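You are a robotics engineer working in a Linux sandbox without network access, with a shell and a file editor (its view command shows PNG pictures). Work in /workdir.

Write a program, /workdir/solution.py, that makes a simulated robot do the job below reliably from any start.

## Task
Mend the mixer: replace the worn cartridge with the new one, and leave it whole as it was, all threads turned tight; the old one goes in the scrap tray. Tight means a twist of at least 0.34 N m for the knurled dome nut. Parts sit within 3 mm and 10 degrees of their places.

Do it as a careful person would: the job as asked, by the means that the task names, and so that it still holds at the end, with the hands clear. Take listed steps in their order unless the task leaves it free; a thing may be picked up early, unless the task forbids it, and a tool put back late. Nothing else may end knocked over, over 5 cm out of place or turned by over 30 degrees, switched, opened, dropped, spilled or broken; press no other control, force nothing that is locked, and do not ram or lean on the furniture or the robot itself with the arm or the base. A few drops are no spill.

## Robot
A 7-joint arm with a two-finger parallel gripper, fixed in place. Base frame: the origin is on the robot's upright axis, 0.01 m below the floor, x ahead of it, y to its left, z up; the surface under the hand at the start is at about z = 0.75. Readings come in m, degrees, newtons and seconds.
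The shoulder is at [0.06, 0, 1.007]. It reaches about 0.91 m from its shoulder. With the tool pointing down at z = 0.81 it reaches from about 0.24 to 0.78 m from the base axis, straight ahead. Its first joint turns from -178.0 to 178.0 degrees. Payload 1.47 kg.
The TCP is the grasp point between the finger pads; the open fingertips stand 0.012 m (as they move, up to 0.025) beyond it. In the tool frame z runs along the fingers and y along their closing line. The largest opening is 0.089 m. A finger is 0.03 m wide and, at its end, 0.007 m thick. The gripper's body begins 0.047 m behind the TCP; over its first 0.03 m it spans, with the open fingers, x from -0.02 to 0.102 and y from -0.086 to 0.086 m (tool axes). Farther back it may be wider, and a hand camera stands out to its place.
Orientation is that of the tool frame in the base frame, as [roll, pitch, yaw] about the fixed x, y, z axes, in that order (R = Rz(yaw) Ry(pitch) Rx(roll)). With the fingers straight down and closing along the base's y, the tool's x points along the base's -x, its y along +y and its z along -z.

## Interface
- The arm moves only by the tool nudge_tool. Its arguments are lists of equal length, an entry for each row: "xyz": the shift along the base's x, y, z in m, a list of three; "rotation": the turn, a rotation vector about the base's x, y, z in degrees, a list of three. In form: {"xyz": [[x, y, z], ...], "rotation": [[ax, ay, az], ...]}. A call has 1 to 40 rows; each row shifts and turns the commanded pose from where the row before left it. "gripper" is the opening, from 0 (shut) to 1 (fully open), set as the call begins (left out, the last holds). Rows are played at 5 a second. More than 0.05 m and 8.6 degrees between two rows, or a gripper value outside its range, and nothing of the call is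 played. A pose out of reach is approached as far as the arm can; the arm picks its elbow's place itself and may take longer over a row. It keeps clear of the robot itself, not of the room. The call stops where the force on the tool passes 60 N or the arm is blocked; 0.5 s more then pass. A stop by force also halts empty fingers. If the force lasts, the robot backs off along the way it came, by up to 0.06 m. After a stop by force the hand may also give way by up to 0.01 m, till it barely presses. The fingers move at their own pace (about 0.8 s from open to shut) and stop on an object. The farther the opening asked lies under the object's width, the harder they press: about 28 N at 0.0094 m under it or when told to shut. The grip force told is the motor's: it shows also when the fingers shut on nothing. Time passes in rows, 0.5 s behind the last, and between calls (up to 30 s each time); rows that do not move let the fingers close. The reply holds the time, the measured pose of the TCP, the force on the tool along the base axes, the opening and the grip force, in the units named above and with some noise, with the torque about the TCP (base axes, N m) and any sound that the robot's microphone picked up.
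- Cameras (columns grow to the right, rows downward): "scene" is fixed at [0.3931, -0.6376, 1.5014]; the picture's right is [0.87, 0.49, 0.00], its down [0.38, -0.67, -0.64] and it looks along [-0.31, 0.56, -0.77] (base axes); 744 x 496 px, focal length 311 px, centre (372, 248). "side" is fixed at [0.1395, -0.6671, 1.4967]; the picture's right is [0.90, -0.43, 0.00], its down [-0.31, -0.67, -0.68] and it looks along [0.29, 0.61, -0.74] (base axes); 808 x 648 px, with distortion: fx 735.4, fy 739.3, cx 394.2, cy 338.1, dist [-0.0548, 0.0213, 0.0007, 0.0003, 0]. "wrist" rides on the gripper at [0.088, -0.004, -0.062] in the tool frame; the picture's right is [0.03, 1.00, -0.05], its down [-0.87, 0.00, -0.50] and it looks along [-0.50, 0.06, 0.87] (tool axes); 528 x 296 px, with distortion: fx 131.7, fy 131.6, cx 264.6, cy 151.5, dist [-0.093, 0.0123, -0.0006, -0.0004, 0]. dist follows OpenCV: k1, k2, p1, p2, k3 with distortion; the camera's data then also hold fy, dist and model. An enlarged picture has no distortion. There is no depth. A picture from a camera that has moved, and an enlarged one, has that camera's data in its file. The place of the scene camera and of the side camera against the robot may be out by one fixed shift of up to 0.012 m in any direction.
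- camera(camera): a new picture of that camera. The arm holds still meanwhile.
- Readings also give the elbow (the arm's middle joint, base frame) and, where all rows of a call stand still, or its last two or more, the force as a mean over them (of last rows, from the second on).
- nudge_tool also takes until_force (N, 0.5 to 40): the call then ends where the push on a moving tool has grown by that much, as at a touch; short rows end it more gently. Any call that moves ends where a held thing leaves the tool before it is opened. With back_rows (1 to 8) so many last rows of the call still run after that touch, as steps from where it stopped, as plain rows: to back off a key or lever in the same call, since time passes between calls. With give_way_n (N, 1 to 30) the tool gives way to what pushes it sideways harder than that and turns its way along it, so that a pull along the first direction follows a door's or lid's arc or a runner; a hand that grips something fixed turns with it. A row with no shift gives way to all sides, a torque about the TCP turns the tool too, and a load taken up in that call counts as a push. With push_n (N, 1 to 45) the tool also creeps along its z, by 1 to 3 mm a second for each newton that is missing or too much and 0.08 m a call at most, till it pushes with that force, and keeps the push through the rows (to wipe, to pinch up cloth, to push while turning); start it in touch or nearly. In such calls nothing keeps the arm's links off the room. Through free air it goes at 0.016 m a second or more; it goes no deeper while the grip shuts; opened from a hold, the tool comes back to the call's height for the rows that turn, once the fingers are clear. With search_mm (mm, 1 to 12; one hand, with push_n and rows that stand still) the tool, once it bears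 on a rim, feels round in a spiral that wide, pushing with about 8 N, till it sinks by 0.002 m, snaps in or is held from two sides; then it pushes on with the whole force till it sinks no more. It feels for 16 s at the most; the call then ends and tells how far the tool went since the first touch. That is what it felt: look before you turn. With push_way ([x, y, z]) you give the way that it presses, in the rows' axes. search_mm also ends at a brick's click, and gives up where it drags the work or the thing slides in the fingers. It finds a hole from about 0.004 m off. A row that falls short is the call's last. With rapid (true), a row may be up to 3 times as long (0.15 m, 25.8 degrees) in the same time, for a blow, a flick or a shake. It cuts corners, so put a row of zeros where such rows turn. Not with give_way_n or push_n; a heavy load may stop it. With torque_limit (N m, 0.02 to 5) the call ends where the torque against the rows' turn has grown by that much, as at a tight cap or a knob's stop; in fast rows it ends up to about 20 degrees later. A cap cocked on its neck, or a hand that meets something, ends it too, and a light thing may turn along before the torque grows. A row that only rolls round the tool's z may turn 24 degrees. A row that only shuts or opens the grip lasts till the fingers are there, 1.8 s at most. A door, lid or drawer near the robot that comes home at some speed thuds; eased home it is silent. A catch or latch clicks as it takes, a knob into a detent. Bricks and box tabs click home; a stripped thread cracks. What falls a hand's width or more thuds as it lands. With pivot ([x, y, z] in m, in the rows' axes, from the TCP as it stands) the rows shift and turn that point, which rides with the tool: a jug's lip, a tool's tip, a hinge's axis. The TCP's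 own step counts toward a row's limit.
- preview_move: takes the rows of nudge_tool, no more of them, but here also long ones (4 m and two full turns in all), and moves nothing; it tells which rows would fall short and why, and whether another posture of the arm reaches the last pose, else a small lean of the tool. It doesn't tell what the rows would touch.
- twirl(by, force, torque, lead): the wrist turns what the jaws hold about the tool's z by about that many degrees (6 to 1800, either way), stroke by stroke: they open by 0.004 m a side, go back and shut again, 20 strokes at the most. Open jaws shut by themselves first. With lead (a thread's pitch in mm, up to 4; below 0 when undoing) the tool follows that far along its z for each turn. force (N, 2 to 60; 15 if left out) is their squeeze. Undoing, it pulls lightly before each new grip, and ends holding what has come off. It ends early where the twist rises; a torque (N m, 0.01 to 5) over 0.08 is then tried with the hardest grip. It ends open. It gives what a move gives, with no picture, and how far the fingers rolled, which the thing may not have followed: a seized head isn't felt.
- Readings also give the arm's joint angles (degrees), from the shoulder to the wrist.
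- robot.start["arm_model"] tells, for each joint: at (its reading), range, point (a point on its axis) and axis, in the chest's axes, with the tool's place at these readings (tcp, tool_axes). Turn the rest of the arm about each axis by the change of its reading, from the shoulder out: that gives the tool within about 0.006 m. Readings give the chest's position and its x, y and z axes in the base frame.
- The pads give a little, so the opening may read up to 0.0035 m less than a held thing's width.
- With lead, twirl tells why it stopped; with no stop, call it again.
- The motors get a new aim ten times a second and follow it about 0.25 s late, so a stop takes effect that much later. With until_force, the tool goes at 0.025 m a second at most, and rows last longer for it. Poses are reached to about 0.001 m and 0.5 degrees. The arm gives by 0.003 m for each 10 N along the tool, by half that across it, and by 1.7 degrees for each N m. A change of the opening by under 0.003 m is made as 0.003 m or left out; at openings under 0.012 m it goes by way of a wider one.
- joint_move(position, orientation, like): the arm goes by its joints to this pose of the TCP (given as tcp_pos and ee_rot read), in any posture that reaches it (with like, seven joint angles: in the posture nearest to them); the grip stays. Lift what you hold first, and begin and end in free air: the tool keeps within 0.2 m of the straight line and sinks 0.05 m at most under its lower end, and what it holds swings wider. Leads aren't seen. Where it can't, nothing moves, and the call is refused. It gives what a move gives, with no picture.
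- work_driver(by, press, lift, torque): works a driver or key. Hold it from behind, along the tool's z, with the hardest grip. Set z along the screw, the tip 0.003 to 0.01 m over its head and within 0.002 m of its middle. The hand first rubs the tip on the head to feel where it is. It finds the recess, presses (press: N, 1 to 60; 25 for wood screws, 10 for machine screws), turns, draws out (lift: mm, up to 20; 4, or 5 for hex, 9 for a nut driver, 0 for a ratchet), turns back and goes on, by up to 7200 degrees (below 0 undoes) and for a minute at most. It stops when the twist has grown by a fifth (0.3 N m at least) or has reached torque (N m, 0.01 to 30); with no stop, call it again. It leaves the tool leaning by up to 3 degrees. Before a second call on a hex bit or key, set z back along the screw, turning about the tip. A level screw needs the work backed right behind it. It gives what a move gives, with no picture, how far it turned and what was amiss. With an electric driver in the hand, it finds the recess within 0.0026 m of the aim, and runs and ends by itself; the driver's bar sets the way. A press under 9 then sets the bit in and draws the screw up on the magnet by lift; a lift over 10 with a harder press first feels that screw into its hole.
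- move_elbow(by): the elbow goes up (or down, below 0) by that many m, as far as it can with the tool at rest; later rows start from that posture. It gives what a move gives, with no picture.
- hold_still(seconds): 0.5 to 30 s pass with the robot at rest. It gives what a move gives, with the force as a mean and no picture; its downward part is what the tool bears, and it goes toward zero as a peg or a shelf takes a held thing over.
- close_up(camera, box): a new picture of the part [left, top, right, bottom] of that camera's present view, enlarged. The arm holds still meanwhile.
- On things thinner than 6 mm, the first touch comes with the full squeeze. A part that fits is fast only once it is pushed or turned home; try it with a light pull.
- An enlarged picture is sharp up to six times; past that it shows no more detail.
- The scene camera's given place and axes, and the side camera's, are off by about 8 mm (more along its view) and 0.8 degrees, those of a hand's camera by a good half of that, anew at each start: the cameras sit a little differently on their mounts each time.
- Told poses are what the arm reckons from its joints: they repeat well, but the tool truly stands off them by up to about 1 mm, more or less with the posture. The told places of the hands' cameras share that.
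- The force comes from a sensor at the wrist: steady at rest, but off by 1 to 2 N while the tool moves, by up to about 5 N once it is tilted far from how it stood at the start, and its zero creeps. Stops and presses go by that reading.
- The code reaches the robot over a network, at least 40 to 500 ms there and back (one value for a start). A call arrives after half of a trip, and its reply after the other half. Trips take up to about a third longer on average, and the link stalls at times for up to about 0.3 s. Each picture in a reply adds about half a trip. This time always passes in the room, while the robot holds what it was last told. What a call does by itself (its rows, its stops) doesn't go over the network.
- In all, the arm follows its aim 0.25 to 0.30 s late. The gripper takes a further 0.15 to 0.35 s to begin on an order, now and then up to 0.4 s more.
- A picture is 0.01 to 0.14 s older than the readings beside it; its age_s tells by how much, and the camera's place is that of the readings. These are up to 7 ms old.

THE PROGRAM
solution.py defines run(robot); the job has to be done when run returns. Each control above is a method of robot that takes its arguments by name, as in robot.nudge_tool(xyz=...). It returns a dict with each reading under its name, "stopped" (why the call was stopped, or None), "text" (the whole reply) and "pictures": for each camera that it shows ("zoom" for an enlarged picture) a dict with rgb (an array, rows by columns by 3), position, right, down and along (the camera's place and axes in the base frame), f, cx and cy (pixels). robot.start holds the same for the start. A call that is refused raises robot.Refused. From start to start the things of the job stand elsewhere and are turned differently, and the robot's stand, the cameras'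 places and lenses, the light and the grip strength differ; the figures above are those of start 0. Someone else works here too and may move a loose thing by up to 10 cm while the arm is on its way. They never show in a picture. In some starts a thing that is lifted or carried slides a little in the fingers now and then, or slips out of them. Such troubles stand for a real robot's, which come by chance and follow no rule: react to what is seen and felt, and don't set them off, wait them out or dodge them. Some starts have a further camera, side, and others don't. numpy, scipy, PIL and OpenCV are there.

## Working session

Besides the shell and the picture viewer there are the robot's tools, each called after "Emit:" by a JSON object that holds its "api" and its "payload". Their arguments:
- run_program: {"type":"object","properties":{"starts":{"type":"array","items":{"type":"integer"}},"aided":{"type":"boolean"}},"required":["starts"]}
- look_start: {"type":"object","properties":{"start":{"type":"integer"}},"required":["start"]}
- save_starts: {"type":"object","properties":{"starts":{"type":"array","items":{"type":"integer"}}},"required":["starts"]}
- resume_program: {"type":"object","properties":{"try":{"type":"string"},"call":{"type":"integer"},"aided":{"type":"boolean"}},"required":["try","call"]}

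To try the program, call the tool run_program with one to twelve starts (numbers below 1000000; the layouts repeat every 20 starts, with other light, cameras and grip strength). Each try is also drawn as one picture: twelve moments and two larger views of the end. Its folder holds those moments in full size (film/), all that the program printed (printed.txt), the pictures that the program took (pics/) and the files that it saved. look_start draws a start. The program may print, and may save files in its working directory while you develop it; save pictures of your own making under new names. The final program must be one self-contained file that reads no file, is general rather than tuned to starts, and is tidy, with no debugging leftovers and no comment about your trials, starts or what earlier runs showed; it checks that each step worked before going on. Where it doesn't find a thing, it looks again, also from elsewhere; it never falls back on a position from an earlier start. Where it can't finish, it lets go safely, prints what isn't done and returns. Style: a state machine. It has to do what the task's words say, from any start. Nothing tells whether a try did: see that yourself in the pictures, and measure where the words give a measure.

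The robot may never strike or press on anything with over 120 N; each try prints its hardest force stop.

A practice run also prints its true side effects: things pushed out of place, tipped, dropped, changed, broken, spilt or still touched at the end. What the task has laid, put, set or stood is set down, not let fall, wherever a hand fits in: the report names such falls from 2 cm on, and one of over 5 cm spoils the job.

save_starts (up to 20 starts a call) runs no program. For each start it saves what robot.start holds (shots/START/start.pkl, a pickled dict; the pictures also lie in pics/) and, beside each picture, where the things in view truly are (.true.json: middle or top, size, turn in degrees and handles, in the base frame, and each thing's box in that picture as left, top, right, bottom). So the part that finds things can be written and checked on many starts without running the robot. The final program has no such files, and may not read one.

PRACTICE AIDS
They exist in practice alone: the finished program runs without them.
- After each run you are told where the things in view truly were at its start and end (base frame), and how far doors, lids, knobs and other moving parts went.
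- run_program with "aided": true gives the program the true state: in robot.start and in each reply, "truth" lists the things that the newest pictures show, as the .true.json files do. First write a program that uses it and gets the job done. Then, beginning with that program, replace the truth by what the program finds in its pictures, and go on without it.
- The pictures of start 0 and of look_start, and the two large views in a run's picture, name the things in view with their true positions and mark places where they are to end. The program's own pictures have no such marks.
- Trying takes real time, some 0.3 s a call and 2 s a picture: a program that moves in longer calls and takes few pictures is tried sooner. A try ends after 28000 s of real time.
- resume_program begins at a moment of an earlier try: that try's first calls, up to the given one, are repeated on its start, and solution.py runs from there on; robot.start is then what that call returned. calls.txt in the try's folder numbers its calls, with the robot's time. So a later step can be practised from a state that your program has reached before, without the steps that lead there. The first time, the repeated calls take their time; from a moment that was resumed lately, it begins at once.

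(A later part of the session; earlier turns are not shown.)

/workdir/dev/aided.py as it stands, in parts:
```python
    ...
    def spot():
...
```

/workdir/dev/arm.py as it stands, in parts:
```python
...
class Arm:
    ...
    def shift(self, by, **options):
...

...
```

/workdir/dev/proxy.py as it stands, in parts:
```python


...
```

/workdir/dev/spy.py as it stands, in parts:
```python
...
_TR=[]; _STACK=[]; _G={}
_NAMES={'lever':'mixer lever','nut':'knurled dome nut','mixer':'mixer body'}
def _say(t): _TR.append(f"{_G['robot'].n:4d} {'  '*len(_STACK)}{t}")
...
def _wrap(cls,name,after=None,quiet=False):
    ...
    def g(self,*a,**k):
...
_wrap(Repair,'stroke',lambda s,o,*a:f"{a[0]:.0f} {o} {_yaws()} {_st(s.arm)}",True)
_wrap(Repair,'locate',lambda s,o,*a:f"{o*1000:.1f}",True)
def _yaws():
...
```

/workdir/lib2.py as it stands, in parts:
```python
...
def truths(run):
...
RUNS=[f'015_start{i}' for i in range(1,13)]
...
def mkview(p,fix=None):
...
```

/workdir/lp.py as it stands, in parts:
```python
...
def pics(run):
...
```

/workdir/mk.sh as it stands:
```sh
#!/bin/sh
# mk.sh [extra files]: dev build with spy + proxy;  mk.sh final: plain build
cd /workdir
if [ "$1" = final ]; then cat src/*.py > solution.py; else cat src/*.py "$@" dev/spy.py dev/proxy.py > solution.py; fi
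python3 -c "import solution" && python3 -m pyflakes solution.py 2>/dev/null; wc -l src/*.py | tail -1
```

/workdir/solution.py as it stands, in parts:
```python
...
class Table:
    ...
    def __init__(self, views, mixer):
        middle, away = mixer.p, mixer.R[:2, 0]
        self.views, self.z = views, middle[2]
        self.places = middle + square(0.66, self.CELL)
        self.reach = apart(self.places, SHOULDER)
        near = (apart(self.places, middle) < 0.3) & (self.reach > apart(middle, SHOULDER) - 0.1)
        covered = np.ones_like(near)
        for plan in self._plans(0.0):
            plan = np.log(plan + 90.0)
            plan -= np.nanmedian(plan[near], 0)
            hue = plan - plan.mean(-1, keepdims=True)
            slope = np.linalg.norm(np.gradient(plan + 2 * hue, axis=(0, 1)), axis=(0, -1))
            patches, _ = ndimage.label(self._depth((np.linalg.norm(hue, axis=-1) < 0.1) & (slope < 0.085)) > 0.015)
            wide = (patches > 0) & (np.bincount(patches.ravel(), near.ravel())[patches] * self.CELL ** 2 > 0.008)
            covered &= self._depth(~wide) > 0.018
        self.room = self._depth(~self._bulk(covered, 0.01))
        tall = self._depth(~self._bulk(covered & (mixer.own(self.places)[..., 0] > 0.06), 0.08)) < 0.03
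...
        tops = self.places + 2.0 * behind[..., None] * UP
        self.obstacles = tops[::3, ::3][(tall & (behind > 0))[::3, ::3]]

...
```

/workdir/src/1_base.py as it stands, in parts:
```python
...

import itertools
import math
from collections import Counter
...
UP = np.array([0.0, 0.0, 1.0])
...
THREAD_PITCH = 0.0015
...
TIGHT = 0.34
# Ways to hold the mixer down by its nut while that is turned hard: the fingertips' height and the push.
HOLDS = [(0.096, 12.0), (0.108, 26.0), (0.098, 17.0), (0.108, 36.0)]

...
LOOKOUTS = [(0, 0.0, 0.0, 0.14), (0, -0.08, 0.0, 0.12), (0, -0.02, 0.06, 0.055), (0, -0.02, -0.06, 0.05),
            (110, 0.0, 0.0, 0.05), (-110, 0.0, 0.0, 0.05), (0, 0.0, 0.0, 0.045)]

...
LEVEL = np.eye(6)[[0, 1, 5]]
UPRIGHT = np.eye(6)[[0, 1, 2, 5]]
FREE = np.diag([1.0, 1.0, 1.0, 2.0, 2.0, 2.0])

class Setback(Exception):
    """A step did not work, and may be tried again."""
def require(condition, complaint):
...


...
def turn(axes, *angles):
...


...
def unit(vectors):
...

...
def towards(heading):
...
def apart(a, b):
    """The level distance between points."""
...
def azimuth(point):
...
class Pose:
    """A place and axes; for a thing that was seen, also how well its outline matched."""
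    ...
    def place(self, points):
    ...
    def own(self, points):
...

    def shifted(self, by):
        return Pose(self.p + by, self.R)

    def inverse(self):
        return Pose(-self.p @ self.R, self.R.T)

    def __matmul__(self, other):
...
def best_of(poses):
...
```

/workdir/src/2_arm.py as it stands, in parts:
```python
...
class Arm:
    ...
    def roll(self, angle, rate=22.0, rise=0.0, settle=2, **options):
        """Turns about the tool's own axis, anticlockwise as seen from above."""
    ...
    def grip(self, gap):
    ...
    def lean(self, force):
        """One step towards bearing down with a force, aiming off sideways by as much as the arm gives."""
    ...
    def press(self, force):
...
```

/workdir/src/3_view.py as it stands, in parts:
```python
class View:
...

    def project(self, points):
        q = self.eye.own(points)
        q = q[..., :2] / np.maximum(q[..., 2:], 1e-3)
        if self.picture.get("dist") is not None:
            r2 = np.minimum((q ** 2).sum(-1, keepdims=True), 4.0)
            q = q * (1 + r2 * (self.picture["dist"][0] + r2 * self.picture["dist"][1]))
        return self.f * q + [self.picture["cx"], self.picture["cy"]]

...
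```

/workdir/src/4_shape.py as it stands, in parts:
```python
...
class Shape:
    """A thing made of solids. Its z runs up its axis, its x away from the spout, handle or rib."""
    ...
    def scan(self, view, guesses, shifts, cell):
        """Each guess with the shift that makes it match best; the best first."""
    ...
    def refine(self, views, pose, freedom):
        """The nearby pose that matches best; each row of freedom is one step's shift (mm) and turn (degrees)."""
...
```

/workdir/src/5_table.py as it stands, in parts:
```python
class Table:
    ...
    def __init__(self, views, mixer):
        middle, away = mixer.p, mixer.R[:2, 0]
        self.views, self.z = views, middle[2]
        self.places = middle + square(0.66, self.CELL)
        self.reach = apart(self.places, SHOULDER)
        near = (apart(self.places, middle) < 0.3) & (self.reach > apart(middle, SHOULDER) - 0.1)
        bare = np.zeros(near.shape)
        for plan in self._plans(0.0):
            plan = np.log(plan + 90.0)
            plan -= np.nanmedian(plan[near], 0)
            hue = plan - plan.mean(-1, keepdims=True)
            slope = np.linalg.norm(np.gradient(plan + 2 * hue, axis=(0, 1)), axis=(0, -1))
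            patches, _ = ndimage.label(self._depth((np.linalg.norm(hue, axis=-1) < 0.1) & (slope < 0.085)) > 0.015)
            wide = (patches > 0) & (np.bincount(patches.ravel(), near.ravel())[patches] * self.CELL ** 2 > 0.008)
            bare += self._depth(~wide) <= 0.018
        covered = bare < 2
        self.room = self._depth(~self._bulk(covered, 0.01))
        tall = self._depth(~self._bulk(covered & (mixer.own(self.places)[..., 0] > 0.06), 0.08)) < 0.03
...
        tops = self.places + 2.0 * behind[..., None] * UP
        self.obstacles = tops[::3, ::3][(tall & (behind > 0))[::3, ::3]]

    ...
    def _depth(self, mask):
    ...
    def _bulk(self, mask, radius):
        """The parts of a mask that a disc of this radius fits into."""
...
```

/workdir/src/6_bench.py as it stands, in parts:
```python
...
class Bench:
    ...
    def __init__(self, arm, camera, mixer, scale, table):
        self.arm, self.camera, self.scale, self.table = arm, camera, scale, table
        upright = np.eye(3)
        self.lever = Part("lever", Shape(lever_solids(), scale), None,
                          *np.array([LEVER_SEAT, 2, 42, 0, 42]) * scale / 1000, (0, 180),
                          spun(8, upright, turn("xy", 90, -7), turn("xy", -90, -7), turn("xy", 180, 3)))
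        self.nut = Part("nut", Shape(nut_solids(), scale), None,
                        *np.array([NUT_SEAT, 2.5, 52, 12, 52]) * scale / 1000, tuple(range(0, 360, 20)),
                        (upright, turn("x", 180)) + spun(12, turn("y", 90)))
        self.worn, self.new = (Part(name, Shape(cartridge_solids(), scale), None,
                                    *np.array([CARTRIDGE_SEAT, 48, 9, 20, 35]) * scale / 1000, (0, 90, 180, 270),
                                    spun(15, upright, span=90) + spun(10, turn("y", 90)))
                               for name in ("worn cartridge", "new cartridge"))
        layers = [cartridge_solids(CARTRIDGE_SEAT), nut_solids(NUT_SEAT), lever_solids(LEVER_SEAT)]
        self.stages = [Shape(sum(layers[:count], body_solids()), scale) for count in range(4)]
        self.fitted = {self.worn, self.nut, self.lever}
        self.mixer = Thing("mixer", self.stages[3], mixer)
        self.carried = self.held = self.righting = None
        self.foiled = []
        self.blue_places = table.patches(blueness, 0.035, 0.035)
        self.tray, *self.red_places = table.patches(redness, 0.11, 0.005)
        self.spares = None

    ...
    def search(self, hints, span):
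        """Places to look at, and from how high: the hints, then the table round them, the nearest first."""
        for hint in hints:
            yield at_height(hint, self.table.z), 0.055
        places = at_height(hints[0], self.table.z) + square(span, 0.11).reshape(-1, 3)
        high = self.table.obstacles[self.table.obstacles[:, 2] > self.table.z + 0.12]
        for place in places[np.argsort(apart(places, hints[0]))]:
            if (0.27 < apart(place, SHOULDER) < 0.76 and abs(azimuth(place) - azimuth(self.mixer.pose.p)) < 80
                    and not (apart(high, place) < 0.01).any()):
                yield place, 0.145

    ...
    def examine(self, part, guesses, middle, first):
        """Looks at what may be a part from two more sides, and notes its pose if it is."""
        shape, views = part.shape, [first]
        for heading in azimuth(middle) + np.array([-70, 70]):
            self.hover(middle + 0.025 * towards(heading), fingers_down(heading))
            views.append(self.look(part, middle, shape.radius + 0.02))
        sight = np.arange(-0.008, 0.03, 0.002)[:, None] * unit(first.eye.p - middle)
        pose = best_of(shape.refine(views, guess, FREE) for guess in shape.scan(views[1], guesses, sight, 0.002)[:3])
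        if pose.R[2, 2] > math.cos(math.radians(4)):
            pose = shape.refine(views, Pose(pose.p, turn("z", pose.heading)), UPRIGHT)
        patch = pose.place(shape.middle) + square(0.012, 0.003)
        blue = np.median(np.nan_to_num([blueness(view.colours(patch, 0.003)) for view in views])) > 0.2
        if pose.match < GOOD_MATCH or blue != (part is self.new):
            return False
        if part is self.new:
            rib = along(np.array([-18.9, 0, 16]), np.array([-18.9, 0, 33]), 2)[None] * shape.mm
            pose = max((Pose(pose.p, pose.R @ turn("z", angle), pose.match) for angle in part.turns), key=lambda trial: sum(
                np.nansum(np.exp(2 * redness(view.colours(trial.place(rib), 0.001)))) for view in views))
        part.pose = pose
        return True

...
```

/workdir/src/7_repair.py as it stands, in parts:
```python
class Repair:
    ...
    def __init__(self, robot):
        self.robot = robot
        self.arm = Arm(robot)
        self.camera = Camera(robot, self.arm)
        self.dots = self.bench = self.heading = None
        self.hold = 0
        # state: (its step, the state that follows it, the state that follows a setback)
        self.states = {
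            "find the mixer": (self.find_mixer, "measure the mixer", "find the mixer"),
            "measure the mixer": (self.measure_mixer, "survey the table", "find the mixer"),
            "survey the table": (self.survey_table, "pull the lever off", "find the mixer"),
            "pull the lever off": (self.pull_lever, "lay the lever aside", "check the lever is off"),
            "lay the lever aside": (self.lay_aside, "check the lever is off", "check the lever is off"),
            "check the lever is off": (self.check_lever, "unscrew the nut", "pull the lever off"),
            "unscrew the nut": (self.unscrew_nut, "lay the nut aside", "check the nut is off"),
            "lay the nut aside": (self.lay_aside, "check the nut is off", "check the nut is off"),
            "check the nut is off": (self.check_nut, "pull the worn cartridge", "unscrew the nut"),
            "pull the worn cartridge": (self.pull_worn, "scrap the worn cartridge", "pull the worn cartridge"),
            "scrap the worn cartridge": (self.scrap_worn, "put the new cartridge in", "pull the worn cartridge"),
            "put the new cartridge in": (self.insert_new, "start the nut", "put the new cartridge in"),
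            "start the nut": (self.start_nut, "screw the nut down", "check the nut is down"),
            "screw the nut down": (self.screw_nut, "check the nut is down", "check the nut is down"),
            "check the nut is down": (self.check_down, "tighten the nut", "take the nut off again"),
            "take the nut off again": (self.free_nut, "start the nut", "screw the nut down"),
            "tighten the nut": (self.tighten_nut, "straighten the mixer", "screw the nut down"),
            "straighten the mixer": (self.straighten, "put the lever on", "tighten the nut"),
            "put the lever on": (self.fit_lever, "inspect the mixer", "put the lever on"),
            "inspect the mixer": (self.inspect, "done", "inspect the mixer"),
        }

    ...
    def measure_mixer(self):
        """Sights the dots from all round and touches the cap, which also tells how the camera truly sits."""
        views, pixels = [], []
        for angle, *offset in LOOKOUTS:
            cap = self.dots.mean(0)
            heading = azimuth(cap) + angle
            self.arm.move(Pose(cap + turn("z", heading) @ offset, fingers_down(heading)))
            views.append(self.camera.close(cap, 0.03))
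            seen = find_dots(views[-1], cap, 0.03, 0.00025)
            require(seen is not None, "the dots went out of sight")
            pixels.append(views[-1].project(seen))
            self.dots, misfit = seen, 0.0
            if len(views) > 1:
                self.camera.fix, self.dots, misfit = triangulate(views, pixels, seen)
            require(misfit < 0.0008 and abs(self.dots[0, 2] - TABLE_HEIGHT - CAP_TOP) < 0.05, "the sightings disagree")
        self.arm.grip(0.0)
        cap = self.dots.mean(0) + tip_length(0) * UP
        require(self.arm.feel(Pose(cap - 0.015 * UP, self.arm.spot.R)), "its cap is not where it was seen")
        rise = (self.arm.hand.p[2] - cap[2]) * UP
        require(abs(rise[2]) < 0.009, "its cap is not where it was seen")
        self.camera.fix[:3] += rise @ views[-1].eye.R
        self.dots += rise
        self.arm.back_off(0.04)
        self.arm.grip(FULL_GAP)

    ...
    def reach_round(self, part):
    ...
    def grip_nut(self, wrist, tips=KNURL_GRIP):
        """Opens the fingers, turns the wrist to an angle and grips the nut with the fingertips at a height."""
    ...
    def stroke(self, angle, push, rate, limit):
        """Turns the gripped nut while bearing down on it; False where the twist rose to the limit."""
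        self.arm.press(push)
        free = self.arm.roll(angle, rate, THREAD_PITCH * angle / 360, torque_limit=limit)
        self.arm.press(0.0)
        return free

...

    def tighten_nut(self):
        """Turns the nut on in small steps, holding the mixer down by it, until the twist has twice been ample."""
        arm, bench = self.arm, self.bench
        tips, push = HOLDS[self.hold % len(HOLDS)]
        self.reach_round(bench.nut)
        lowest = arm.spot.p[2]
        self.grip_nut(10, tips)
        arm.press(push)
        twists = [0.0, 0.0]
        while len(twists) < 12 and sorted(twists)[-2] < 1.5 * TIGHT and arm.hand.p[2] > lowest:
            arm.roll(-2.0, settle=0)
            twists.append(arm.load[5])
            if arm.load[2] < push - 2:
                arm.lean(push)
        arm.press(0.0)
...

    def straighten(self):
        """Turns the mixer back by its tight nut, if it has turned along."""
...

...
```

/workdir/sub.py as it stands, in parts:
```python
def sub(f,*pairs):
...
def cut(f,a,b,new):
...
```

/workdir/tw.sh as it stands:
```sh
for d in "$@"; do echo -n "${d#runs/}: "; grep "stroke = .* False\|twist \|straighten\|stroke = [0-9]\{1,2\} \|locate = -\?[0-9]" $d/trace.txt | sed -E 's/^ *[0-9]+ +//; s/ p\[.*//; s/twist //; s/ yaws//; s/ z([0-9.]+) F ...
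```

View /workdir/o.png

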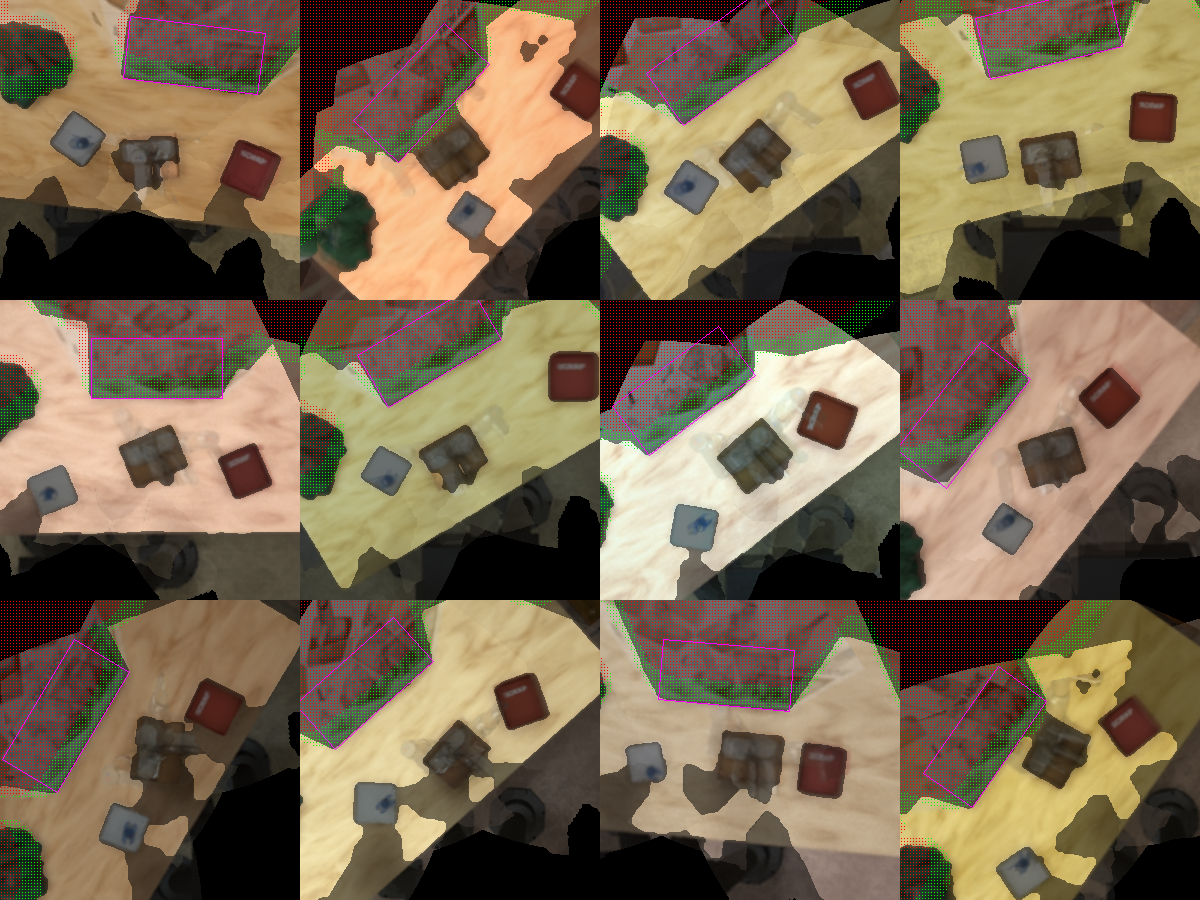

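```bash
cd /workdir && python3 - <<'E'
from sub import *
sub('src/5_table.py',("        bare = np.zeros(near.shape)\n","        covered = np.ones_like(near)\n"),
("            bare += self._depth(~wide) <= 0.018\n        covered = bare < 2\n","            covered &= self._depth(~wide) > 0.018\n"),
("middle, away = mixer.p, mixer.R[:2, 0]","middle, away = mixer.p, unit(mixer.R[:, 0] + towards(azimuth(mixer.p)))"),
("        tall = self._depth(~self._bulk(covered & (mixer.own(self.places)[..., 0] > 0.06), 0.08)) < 0.03\n",
"""        beyond = ((self.places - middle) @ away > 0) & (self.reach > 0.5) & (apart(self.places, middle) > 0.08)
        tall = self._depth(~(self._bulk(covered, 0.08) & beyond)) < 0.03
"""),("        behind = sum(0.01 * ndimage.shift(tall, away * far / self.CELL, order=0) for far in np.arange(0.03, 0.17, 0.01))",
"        behind = sum(0.01 * ndimage.shift(tall, away[:2] * far / self.CELL, order=0)\n                     for far in np.arange(0.03, 0.17, 0.01))"))
sub('src/1_base.py',("""            (110, 0.0, 0.0, 0.05), (-110, 0.0, 0.0, 0.05), (0, 0.0, 0.0, 0.045)]""",
"""            (110, 0.0, 0.0, 0.05), (110, -0.03, 0.0, 0.19), (-110, -0.03, 0.0, 0.19), (-110, 0.0, 0.0, 0.05),
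            (0, 0.0, 0.0, 0.05)]"""))
sub('src/7_repair.py',("Pose(cap - 0.015 * UP, self.arm.spot.R)","Pose(cap - 0.022 * UP, self.arm.spot.R)"),
('''        require(abs(rise[2]) < 0.009, "its cap is not where it was seen")\n''',""),
("        self.dots = self.bench = self.heading = None\n        self.hold = 0\n","        self.dots = self.bench = self.heading = None\n"))
sub('src/1_base.py',("HOLDS = [(0.096, 12.0), (0.108, 26.0), (0.098, 17.0), (0.108, 36.0)]","HOLDS = [(0.1085, 26.0), (0.1085, 35.0), (0.098, 14.0)]"))
f='src/7_repair.py'
cut(f,"    def tighten_nut","    def straighten",'''    def wrench(self, tips, push):
        """Turns the nut on in small steps while holding the mixer down by it; gives the twist that was twice felt."""
        arm, twists = self.arm, [0.0, 0.0]
        self.reach_round(self.bench.nut)
        lowest = arm.spot.p[2] + 0.002
        self.grip_nut(12, tips)
        arm.press(push)
        while len(twists) < 14 and sorted(twists)[-2] < 1.5 * TIGHT and arm.hand.p[2] > lowest:
            arm.roll(-2.0, settle=0)
            if arm.hand.p[2] > lowest:
                twists.append(arm.load[5])
            if arm.load[2] < push - 2:
                arm.lean(push)
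        arm.press(0.0)
        arm.grip(self.bench.nut.width + 0.02)
        return sorted(twists)[-2]

    def tighten_nut(self):
        for tips, push in HOLDS:
            reached = self.wrench(tips, push)
            if reached > 1.2 * TIGHT:
                print(f"The nut is tightened to {reached:.2f} N m.")
                return
            require(reached > 0.12, "it has not reached its seat")
        raise Setback("the twist stays too low")

''')
sub(f,('''        free = self.arm.roll(angle, rate, THREAD_PITCH * angle / 360, torque_limit=limit)
''','''        pieces = math.ceil(abs(angle) / rate / 8)
        free = all(self.arm.roll(angle / pieces, rate, THREAD_PITCH * angle / pieces / 360, 0, torque_limit=limit)
                   and abs(self.arm.load[5]) < limit + 0.04 for _ in range(pieces))
'''))
sub('src/3_view.py',('''    def project(self, points):''','''    def shifted(self, by):
        view = copy.copy(self)
        view.eye = self.eye.shifted(by)
        return view

    def project(self, points):'''))
sub('src/1_base.py',("import itertools\n","import copy\nimport itertools\n"))
s=open('src/4_shape.py').read()+'''
    def reconcile(self, views, pose):
        """The nearby pose that matches several views best, each of which may be off by a millimetre or two."""
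        pose = self.refine(views, pose, FREE)
        seen = np.array([self.refine([view], pose, FREE[:2]).place(self.middle) for view in views])
        sights = unit(seen - [view.eye.p for view in views])
        across = np.eye(3) - sights[:, None] * sights[:, :, None]
        middle = np.linalg.solve(across.sum(0), np.einsum("vij,vj->i", across, seen))
        misses = np.einsum("vij,vj->vi", across, middle - seen).clip(-0.002, 0.002)
        return self.refine([view.shifted(miss) for view, miss in zip(views, misses)],
                           pose.shifted(middle - pose.place(self.middle)), FREE)
'''
open('src/4_shape.py','w').write(s)
sub('src/6_bench.py',('''        pose = best_of(shape.refine(views, guess, FREE) for guess in shape.scan(views[1], guesses, sight, 0.002)[:3])
        if pose.R[2, 2] > math.cos(math.radians(4)):
            pose = shape.refine(views, Pose(pose.p, turn("z", pose.heading)), UPRIGHT)
''','''        pose = best_of(shape.reconcile(views, guess) for guess in shape.scan(views[1], guesses, sight, 0.004)[:3])
        if pose.R[2, 2] > math.cos(math.radians(4)):
            R = turn("z", pose.heading)
            pose = Pose(pose.place(shape.middle) - R @ shape.middle, R, pose.match)
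'''),("abs(azimuth(place) - azimuth(self.mixer.pose.p)) < 80","abs(azimuth(place)) < 85"))
sub('src/1_base.py',("UPRIGHT = np.eye(6)[[0, 1, 2, 5]]\n",""))
sub('dev/spy.py',("_wrap(Repair,'locate'","_wrap(Repair,'wrench',lambda s,o,*a:f'{o:.2f}')\n_wrap(Repair,'locate'"))
E
python3 t_obs.py runs/020_start{0,4,9,12} 015_start{7,8,10,11}
cat > t_ex.py <<'E'
from lib2 import *
NM={'lever':('mixer lever',lever_solids,[-32.5,0,18]),'nut':('knurled dome nut',nut_solids,[0,0,16]),'new':('new cartridge',cartridge_solids,[-1,0,34]),'worn':('worn cartridge',cartridge_solids,[-1,0,34])}
for r in [x.replace('runs/','') for x in sys.argv[1:]]:
    A=pics(r); TT=truths(r); out=[]
    for i in range(len(A)-2):
        if [p['e']['tag'] for p in A[i:i+3]]!=['find','examine','examine'] or len(out)>7: continue
        V=[mkview(p) for p in A[i:i+3]]; T=TT[A[i+2]['e']['n']]; mid=(V[1].hand.p+V[2].hand.p)/2
        k=min((k for k in NM if NM[k][0] in T),key=lambda k:apart(np.array(T[NM[k][0]]['centre']),mid)); t=T[NM[k][0]]
        if t['tilt']>3 or apart(np.array(t['centre']),mid)>.03 or t['centre'][2]>.81: continue
        sh=Shape(NM[k][1](),A[i]['e']['extra']['s']); R=turn('z',t['yaw']+90); g=Pose(np.array(t['centre'])-R@np.array(NM[k][2])*sh.mm,R)
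        q=sh.refine(V[:1],g,LEVEL); sight=np.arange(-0.008,0.03,0.002)[:,None]*unit(V[0].eye.p-q.place(sh.middle)); t0=time.time()
        j=sh.reconcile(V,sh.scan(V[1],[q],sight,.004)[0])
        out.append(f"{k} {j.match:.2f} {np.round((j.place(sh.middle)-g.place(sh.middle))*1000,1)} {math.degrees(math.acos(j.R[2,2])):.1f}")
    print(r,' | '.join(out),round(time.time()-t0,1))
E
python3 t_ex.py runs/020_start{4,12,0,9}
```

```text
020_start0 [-2  2  2  2 -3] [ 8 12 12 12  8] mixer-obst 0.21 room 0.054
020_start4 [-3 -1 -1  2 -2] [ 6 12 12 12  6] mixer-obst 0.17 room 0.065
020_start9 [-3  2  2 -1 -4] [12 14 14 10  2] mixer-obst 0.18 room 0.065
020_start12 [-2  2  2  2 -2] [ 8 14 12 16  8] mixer-obst 0.08 room 0.029
015_start7 [-3  2  2  2 -3] [ 4 12 12 12 10] mixer-obst 0.18 room 0.026
015_start8 [-3  2  2  2 -4] [10 12 12 12  6] mixer-obst 0.24 room 0.022
015_start10 [-2  2  2 -1 -4] [10 14 12 10  4] mixer-obst 0.13 room 0.060
015_start11 [-1  4  2  2 -2] [10 18 12 12  6] mixer-obst 0.08 room 0.024
020_start4 new 0.42 [-0.4  0.3  0.4] 0.1 | new 0.41 [-0.5  0.3  0.8] 0.2 0.4
020_start12 new 0.42 [0.1 1.6 0.4] 0.1 | new 0.46 [0.4 1.4 0.5] 0.2 | new 0.47 [-0.1  1.4  0.1] 0.1 | new 0.48 [0.  1.2 0.3] 0.2 | new 0.41 [-0.3  1.5  0.1] 0.3 | new 0.41 [-0.5  1.6  0.2] 0.3 | new 0.50 [-0.2  1.2 -0.4] 0.2 | lever 0.51 [-0.4  1.2 -1.2] 0.6 0.4
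020_start0 new 0.43 [-0.2  0.2 -0.3] 0.5 | lever 0.56 [ 0.1 -0.2 -1.9] 0.7 | nut 0.58 [ 0.4 -0.2 -1. ] 0.2 | worn 0.51 [-0.1  0.1 -0.4] 0.2 | new 0.44 [-0.2  0.2 -0.2] 0.4 | nut 0.58 [ 0.4 -0.3 -1.4] 0.3 | lever 0.56 [ 0.1 -0.2 -1.7] 0.5 | lever 0.56 [-0.3 -0.8 -1.6] 0.5 0.4
020_start9 new 0.51 [0.5 0.5 0.3] 0.4 | nut 0.61 [ 0.4  0.8 -0.4] 0.2 | worn 0.54 [0.  0.4 1. ] 0.3 | worn 0.52 [0.  0.6 0.9] 0.2 | new 0.49 [0.6 0.4 0.3] 0.5 | nut 0.61 [ 0.6  0.9 -0.3] 0.3 | lever 0.54 [ 0.4  0.4 -0.9] 0.3 | lever 0.55 [ 0.5  0.3 -0.7] 0.1 0.4
```

```bash
cd /workdir && ./mk.sh
```

```text
 1297 total
```

Emit:
{"api": "run_program", "payload": {"starts": [4,12,7,8,10,11,13,14,15,16,17,18], "aided": true}}

```text
start 4: the program ran to its end; ended at 867 s after 469 calls; force stops 0; side effects: none; picture: runs/021_start4/film.png
truly, at the start (base frame, m): mixer body middle [0.488, -0.191, 0.783], turned -67.0 degrees; new cartridge middle [0.393, 0.121, 0.775], turned 98.0 degrees; knurled dome nut middle [0.518, -0.179, 0.837], turned -67.0 degrees; mixer lever middle [0.488, -0.191, 0.873], turned -67.0 degrees; fct scrap top [0.452, -0.456, 0.741], turned -67.0 degrees; white spares tray middle [0.399, 0.111, 0.743], turned -68.0 degrees; green t-shirt middle [0.656, 0.262, 0.772], its own corners (two of the hem, then the upper outer ends) [[0.576, 0.266, 0.74], [0.652, 0.284, 0.739], [0.675, 0.163, 0.738], [0.596, 0.334, 0.74]], the middle of its top edge [0.75, 0.21, 0.739], 17% lying open
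truly, at the end (base frame, m): mixer body middle [0.487, -0.192, 0.783], turned -67.0 degrees; new cartridge middle [0.516, -0.179, 0.839], turned -67.0 degrees; knurled dome nut middle [0.517, -0.179, 0.837], turned 24.0 degrees; mixer lever middle [0.487, -0.192, 0.873], turned -66.0 degrees; worn cartridge middle [0.45, -0.456, 0.774], turned -140.0 degrees; fct scrap top [0.452, -0.456, 0.741], turned -67.0 degrees; mixer leaflet middle [0.763, -0.198, 0.861], turned -90.0 degrees; scrap tray middle [0.452, -0.456, 0.747], turned -67.0 degrees; white spares tray middle [0.399, 0.111, 0.743], turned -68.0 degrees
The nut is tightened to 0.51 N m.
The mixer is mended, and the worn cartridge lies in the scrap tray.
calls 469 wall 1071

start 12: the program ran to its end; ended at 1323 s after 666 calls; force stops 0; side effects: none; picture: runs/021_start12/film.png
truly, at the start (base frame, m): mixer body middle [0.479, 0.465, 0.781], turned -51.0 degrees; new cartridge middle [0.325, 0.428, 0.773], turned 68.0 degrees; knurled dome nut middle [0.504, 0.485, 0.835], turned -51.0 degrees; mixer lever middle [0.479, 0.465, 0.871], turned -51.0 degrees; fct scrap top [0.674, 0.097, 0.74], turned -36.0 degrees; white spares tray middle [0.308, 0.422, 0.741], turned -36.0 degrees; scrap tray middle [0.674, 0.097, 0.747], turned -36.0 degrees
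truly, at the end (base frame, m): mixer body middle [0.481, 0.47, 0.781], turned -58.0 degrees; new cartridge middle [0.508, 0.486, 0.836], turned -58.0 degrees; knurled dome nut middle [0.508, 0.487, 0.835], turned 30.0 degrees; mixer lever middle [0.481, 0.471, 0.871], turned -59.0 degrees; worn cartridge middle [0.672, 0.096, 0.773], turned -81.0 degrees; fct scrap top [0.674, 0.097, 0.74], turned -36.0 degrees; mixer leaflet middle [0.677, 0.573, 0.861], turned -43.0 degrees; white spares tray middle [0.308, 0.422, 0.741], turned -36.0 degrees
The nut is tightened to 0.55 N m.
Could not put the lever on: stopped in row 8: the arm was blocked; the commanded pose is now the measured one.
Could not put the lever on: stopped in row 8: the arm was blocked; the commanded pose is now the measured one.
Could not put the lever on: stopped in row 8: the arm was blocked; the commanded pose is now the measured one.
The mixer is mended, and the worn cartridge lies in the scrap tray.
calls 666 wall 1591

start 7: the program ran to its end; ended at 836 s after 424 calls; force stops 0; side effects: none; picture: runs/021_start7/film.png
truly, at the start (base frame, m): mixer body middle [0.38, 0.341, 0.784], turned -7.0 degrees; new cartridge middle [0.136, 0.438, 0.775], turned -80.0 degrees; knurled dome nut middle [0.384, 0.376, 0.843], turned -7.0 degrees; mixer lever middle [0.38, 0.342, 0.882], turned -7.0 degrees; fct scrap top [0.507, 0.185, 0.739], turned -26.0 degrees; white spares tray middle [0.151, 0.451, 0.741], turned -21.0 degrees
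truly, at the end (base frame, m): mixer body middle [0.379, 0.342, 0.784], turned -7.0 degrees; new cartridge middle [0.383, 0.375, 0.845], turned -6.0 degrees; knurled dome nut middle [0.383, 0.376, 0.843], turned 65.0 degrees; mixer lever middle [0.379, 0.342, 0.882], turned -6.0 degrees; worn cartridge middle [0.505, 0.184, 0.775], turned -68.0 degrees; fct scrap top [0.507, 0.185, 0.739], turned -26.0 degrees; mixer leaflet middle [0.487, 0.629, 0.867], turned -31.0 degrees; scrap tray middle [0.507, 0.185, 0.745], turned -26.0 degrees; white spares tray middle [0.151, 0.451, 0.741], turned -21.0 degrees
The nut is tightened to 0.54 N m.
Could not put the lever on: the lever has moved.
The mixer is mended, and the worn cartridge lies in the scrap tray.
calls 424 wall 1007

start 8: the program ran to its end; ended at 836 s after 422 calls; force stops 0; side effects: none; picture: runs/021_start8/film.png
truly, at the start (base frame, m): mixer body middle [0.518, 0.089, 0.787], turned -41.0 degrees; new cartridge middle [0.38, 0.305, 0.779], turned 66.0 degrees; knurled dome nut middle [0.538, 0.112, 0.839], turned 121.0 degrees; mixer lever middle [0.518, 0.089, 0.873], turned -41.0 degrees; fct scrap top [0.677, -0.094, 0.747], turned -71.0 degrees; white spares tray middle [0.379, 0.333, 0.749], turned -2.0 degrees; mixer leaflet middle [0.739, 0.371, 0.867], turned -48.0 degrees
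truly, at the end (base frame, m): mixer body middle [0.517, 0.089, 0.787], turned -41.0 degrees; new cartridge middle [0.536, 0.112, 0.84], turned -41.0 degrees; knurled dome nut middle [0.537, 0.113, 0.839], turned -105.0 degrees; mixer lever middle [0.517, 0.09, 0.873], turned -41.0 degrees; worn cartridge middle [0.676, -0.095, 0.779], turned -99.0 degrees; fct scrap top [0.677, -0.094, 0.747], turned -71.0 degrees; scrap tray middle [0.677, -0.094, 0.754], turned -71.0 degrees; mixer leaflet middle [0.739, 0.371, 0.867], turned -48.0 degrees; white spares tray middle [0.379, 0.333, 0.749], turned -2.0 degrees
The nut is tightened to 0.44 N m.
The mixer is mended, and the worn cartridge lies in the scrap tray.
calls 422 wall 1044

start 10: the program ran to its end; ended at 908 s after 409 calls; force stops 0; side effects: none; picture: runs/021_start10/film.png
truly, at the start (base frame, m): mixer body middle [0.473, -0.267, 0.782], turned -96.0 degrees; new cartridge middle [0.444, 0.025, 0.772], turned 0.0 degrees; knurled dome nut middle [0.508, -0.271, 0.84], turned -96.0 degrees; mixer lever middle [0.473, -0.268, 0.879], turned -96.0 degrees; fct scrap top [0.446, -0.478, 0.737], turned -98.0 degrees
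truly, at the end (base frame, m): mixer body middle [0.474, -0.268, 0.782], turned -92.0 degrees; new cartridge middle [0.507, -0.27, 0.842], turned -92.0 degrees; knurled dome nut middle [0.508, -0.27, 0.84], turned -138.0 degrees; mixer lever middle [0.474, -0.268, 0.879], turned -92.0 degrees; worn cartridge middle [0.444, -0.475, 0.773], turned -141.0 degrees; fct scrap top [0.446, -0.478, 0.737], turned -98.0 degrees; mixer leaflet middle [0.733, -0.199, 0.857], turned -95.0 degrees; scrap tray middle [0.446, -0.478, 0.744], turned -98.0 degrees; white spares tray middle [0.471, 0.04, 0.738], turned -82.0 degrees
The nut is tightened to 0.60 N m.
The mixer is mended, and the worn cartridge lies in the scrap tray.
calls 409 wall 1087

start 11: the program ran to its end; ended at 987 s after 438 calls; force stops 0; side effects: none; picture: runs/021_start11/film.png
truly, at the start (base frame, m): mixer body middle [0.533, 0.389, 0.781], turned -30.0 degrees; new cartridge middle [0.213, 0.493, 0.772], turned -109.0 degrees; knurled dome nut middle [0.549, 0.417, 0.835], turned 34.0 degrees; mixer lever middle [0.533, 0.389, 0.871], turned -30.0 degrees; fct scrap top [0.616, 0.177, 0.739], turned -52.0 degrees; scrap tray middle [0.616, 0.177, 0.745], turned -52.0 degrees
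truly, at the end (base frame, m): mixer body middle [0.536, 0.389, 0.781], turned -21.0 degrees; new cartridge middle [0.547, 0.418, 0.836], turned -21.0 degrees; knurled dome nut middle [0.548, 0.419, 0.835], turned -41.0 degrees; mixer lever middle [0.536, 0.388, 0.868], turned -21.0 degrees; worn cartridge middle [0.615, 0.177, 0.772], turned -72.0 degrees; fct scrap top [0.617, 0.177, 0.739], turned -52.0 degrees; mixer leaflet middle [0.588, 0.614, 0.858], turned -35.0 degrees; scrap tray middle [0.617, 0.177, 0.745], turned -52.0 degrees
The nut is tightened to 0.56 N m.
The mixer is mended, and the worn cartridge lies in the scrap tray.
calls 438 wall 1180

start 13: the program ran to its end; ended at 1492 s after 694 calls; force stops 0; side effects: none; picture: runs/021_start13/film.png
truly, at the start (base frame, m): mixer body middle [0.45, 0.308, 0.789], turned -33.0 degrees; new cartridge middle [0.159, 0.509, 0.78], turned -86.0 degrees; knurled dome nut middle [0.468, 0.336, 0.845], turned -33.0 degrees; mixer lever middle [0.45, 0.308, 0.882], turned -33.0 degrees; fct scrap top [0.64, 0.161, 0.745], turned -21.0 degrees; white spares tray middle [0.173, 0.522, 0.748], turned -77.0 degrees
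truly, at the end (base frame, m): mixer body middle [0.441, 0.32, 0.789], turned -57.0 degrees; new cartridge middle [0.467, 0.337, 0.846], turned -57.0 degrees; knurled dome nut middle [0.469, 0.338, 0.845], turned 74.0 degrees; mixer lever middle [0.441, 0.32, 0.882], turned -57.0 degrees; worn cartridge middle [0.638, 0.161, 0.78], turned -75.0 degrees; fct scrap top [0.64, 0.161, 0.745], turned -21.0 degrees; mixer leaflet middle [0.64, 0.604, 0.873], turned -38.0 degrees; scrap tray middle [0.64, 0.161, 0.753], turned -21.0 degrees
Could not pull the worn cartridge: it sits too tight.
The nut is tightened to 0.50 N m.
The nut is tightened to 0.47 N m.
The mixer is mended, and the worn cartridge lies in the scrap tray.
calls 694 wall 1640

start 14: the program ran to its end; ended at 817 s after 421 calls; force stops 0; side effects: none; picture: runs/021_start14/film.png
truly, at the start (base frame, m): mixer body middle [0.479, 0.415, 0.778], turned -77.0 degrees; new cartridge middle [0.145, 0.551, 0.771], turned -90.0 degrees; knurled dome nut middle [0.509, 0.422, 0.83], turned -77.0 degrees; mixer lever middle [0.479, 0.415, 0.864], turned -77.0 degrees; fct scrap top [0.601, 0.224, 0.739], turned -32.0 degrees; mixer leaflet middle [0.568, 0.623, 0.866], turned -35.0 degrees; white spares tray middle [0.15, 0.566, 0.741], turned -50.0 degrees
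truly, at the end (base frame, m): mixer body middle [0.478, 0.414, 0.778], turned -73.0 degrees; new cartridge middle [0.506, 0.423, 0.831], turned -73.0 degrees; knurled dome nut middle [0.507, 0.423, 0.83], turned -91.0 degrees; mixer lever middle [0.478, 0.414, 0.864], turned -72.0 degrees; worn cartridge middle [0.599, 0.225, 0.771], turned -67.0 degrees; fct scrap top [0.601, 0.224, 0.739], turned -32.0 degrees; mixer leaflet middle [0.568, 0.623, 0.866], turned -35.0 degrees; scrap tray middle [0.601, 0.224, 0.746], turned -32.0 degrees
The nut is tightened to 0.54 N m.
Could not put the lever on: the lever has moved.
The mixer is mended, and the worn cartridge lies in the scrap tray.
calls 421 wall 1021

start 15: the program ran to its end; ended at 1268 s after 683 calls; force stops 0; side effects: none; picture: runs/021_start15/film.png
truly, at the start (base frame, m): mixer body middle [0.477, 0.345, 0.788], turned -37.0 degrees; new cartridge middle [0.256, 0.542, 0.78], turned -163.0 degrees; knurled dome nut middle [0.496, 0.371, 0.842], turned -37.0 degrees; mixer lever middle [0.477, 0.345, 0.878], turned -37.0 degrees; fct scrap top [0.688, 0.108, 0.747], turned -55.0 degrees
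truly, at the end (base frame, m): mixer body middle [0.476, 0.351, 0.788], turned -40.0 degrees; new cartridge middle [0.496, 0.374, 0.844], turned -40.0 degrees; knurled dome nut middle [0.497, 0.375, 0.842], turned -119.0 degrees; mixer lever middle [0.477, 0.351, 0.878], turned -40.0 degrees; worn cartridge middle [0.685, 0.108, 0.78], turned -80.0 degrees; fct scrap top [0.688, 0.108, 0.747], turned -55.0 degrees; mixer leaflet middle [0.717, 0.546, 0.868], turned -42.0 degrees; white spares tray middle [0.278, 0.534, 0.749], turned -46.0 degrees; scrap tray middle [0.688, 0.108, 0.754], turned -55.0 degrees
The nut is tightened to 0.56 N m.
Could not put the lever on: stopped in row 4: the arm was blocked; the commanded pose is now the measured one.
Could not put the lever on: stopped in row 4: the arm was blocked; the commanded pose is now the measured one.
Could not put the lever on: stopped in row 5: the arm was blocked; the commanded pose is now the measured one.
The mixer is mended, and the worn cartridge lies in the scrap tray.
calls 683 wall 1522

start 16: the program ran to its end; ended at 889 s after 455 calls; force stops 0; side effects: none; picture: runs/021_start16/film.png
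truly, at the start (base frame, m): mixer body middle [0.594, 0.204, 0.787], turned -21.0 degrees; new cartridge middle [0.359, 0.403, 0.778], turned 126.0 degrees; knurled dome nut middle [0.606, 0.235, 0.842], turned 25.0 degrees; mixer lever middle [0.594, 0.204, 0.878], turned -21.0 degrees; fct scrap top [0.668, -0.059, 0.744], turned -103.0 degrees
truly, at the end (base frame, m): mixer body middle [0.595, 0.206, 0.787], turned -22.0 degrees; new cartridge middle [0.607, 0.235, 0.843], turned -23.0 degrees; knurled dome nut middle [0.607, 0.236, 0.842], turned -66.0 degrees; mixer lever middle [0.595, 0.206, 0.878], turned -23.0 degrees; worn cartridge middle [0.667, -0.059, 0.778], turned -95.0 degrees; fct scrap top [0.669, -0.059, 0.744], turned -103.0 degrees; mixer leaflet middle [0.76, 0.374, 0.867], turned -59.0 degrees; scrap tray middle [0.669, -0.059, 0.75], turned -103.0 degrees; white spares tray middle [0.35, 0.419, 0.746], turned -23.0 degrees
Could not start the nut: the nut has moved.
Could not check the nut is down: it is not.
The nut is tightened to 0.45 N m.
The mixer is mended, and the worn cartridge lies in the scrap tray.
calls 455 wall 1052

start 17: the program ran to its end; ended at 153 s after 125 calls; force stops 0; side effects: none; picture: runs/021_start17/film.png
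truly, at the start (base frame, m): mixer body middle [0.405, -0.156, 0.794], turned -82.0 degrees; new cartridge middle [0.474, 0.215, 0.786], turned -63.0 degrees; knurled dome nut middle [0.438, -0.152, 0.851], turned 43.0 degrees; mixer lever middle [0.405, -0.156, 0.887], turned -82.0 degrees; fct scrap top [0.532, -0.32, 0.751], turned -74.0 degrees; white spares tray middle [0.498, 0.22, 0.753], turned -99.0 degrees
truly, at the end (base frame, m): mixer body middle [0.405, -0.156, 0.794], turned -82.0 degrees; new cartridge middle [0.474, 0.215, 0.786], turned -63.0 degrees; knurled dome nut middle [0.438, -0.152, 0.851], turned 43.0 degrees; mixer lever middle [0.405, -0.156, 0.887], turned -82.0 degrees; fct scrap top [0.532, -0.32, 0.751], turned -74.0 degrees; mixer leaflet middle [0.775, -0.05, 0.873], turned -84.0 degrees; scrap tray middle [0.532, -0.32, 0.758], turned -74.0 degrees; white spares tray middle [0.498, 0.22, 0.753], turned -99.0 degrees
Could not measure the mixer: the dots went out of sight.
Could not measure the mixer: the dots went out of sight.
Could not measure the mixer: the dots went out of sight.
Could not measure the mixer: the dots went out of sight.
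Could not measure the mixer: the dots went out of sight.
Could not measure the mixer: the dots went out of sight.
Could not measure the mixer: the dots went out of sight.
Could not measure the mixer: the dots went out of sight.
Not done: measure the mixer.
Not done: survey the table.
Not done: pull the lever off.
Not done: lay the lever aside.
Not done: check the lever is off.
Not done: unscrew the nut.
Not done: lay the nut aside.
Not done: check the nut is off.
Not done: pull the worn cartridge.
Not done: scrap the worn cartridge.
Not done: put the new cartridge in.
Not done: start the nut.
Not done: screw the nut down.
Not done: check the nut is down.
Not done: tighten the nut.
Not done: straighten the mixer.
Not done: put the lever on.
Not done: inspect the mixer.
calls 125 wall 141

start 18: the program ran to its end; ended at 931 s after 458 calls; force stops 0; side effects: none; picture: runs/021_start18/film.png
truly, at the start (base frame, m): mixer body middle [0.448, 0.025, 0.78], turned -61.0 degrees; new cartridge middle [0.36, 0.257, 0.772], turned 77.0 degrees; knurled dome nut middle [0.477, 0.041, 0.837], turned 153.0 degrees; mixer lever middle [0.448, 0.025, 0.873], turned -61.0 degrees; fct scrap top [0.593, -0.177, 0.737], turned -61.0 degrees; white spares tray middle [0.335, 0.267, 0.74], turned -85.0 degrees; green t-shirt middle [0.435, 0.55, 0.769], its own corners (two of the hem, then the upper outer ends) [[0.365, 0.51, 0.737], [0.419, 0.566, 0.735], [0.503, 0.476, 0.734], [0.346, 0.579, 0.736]], the middle of its top edge [0.542, 0.556, 0.735], 17% lying open
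truly, at the end (base frame, m): mixer body middle [0.451, 0.025, 0.78], turned -62.0 degrees; new cartridge middle [0.479, 0.04, 0.837], turned -62.0 degrees; knurled dome nut middle [0.481, 0.041, 0.836], turned -22.0 degrees; mixer lever middle [0.451, 0.025, 0.873], turned -62.0 degrees; worn cartridge middle [0.591, -0.176, 0.772], turned -108.0 degrees; fct scrap top [0.593, -0.177, 0.737], turned -61.0 degrees; scrap tray middle [0.593, -0.177, 0.745], turned -61.0 degrees; mixer leaflet middle [0.771, 0.218, 0.862], turned -57.0 degrees; white spares tray middle [0.335, 0.267, 0.74], turned -85.0 degrees
The nut is tightened to 0.46 N m.
The mixer is mended, and the worn cartridge lies in the scrap tray.
calls 458 wall 1108
```

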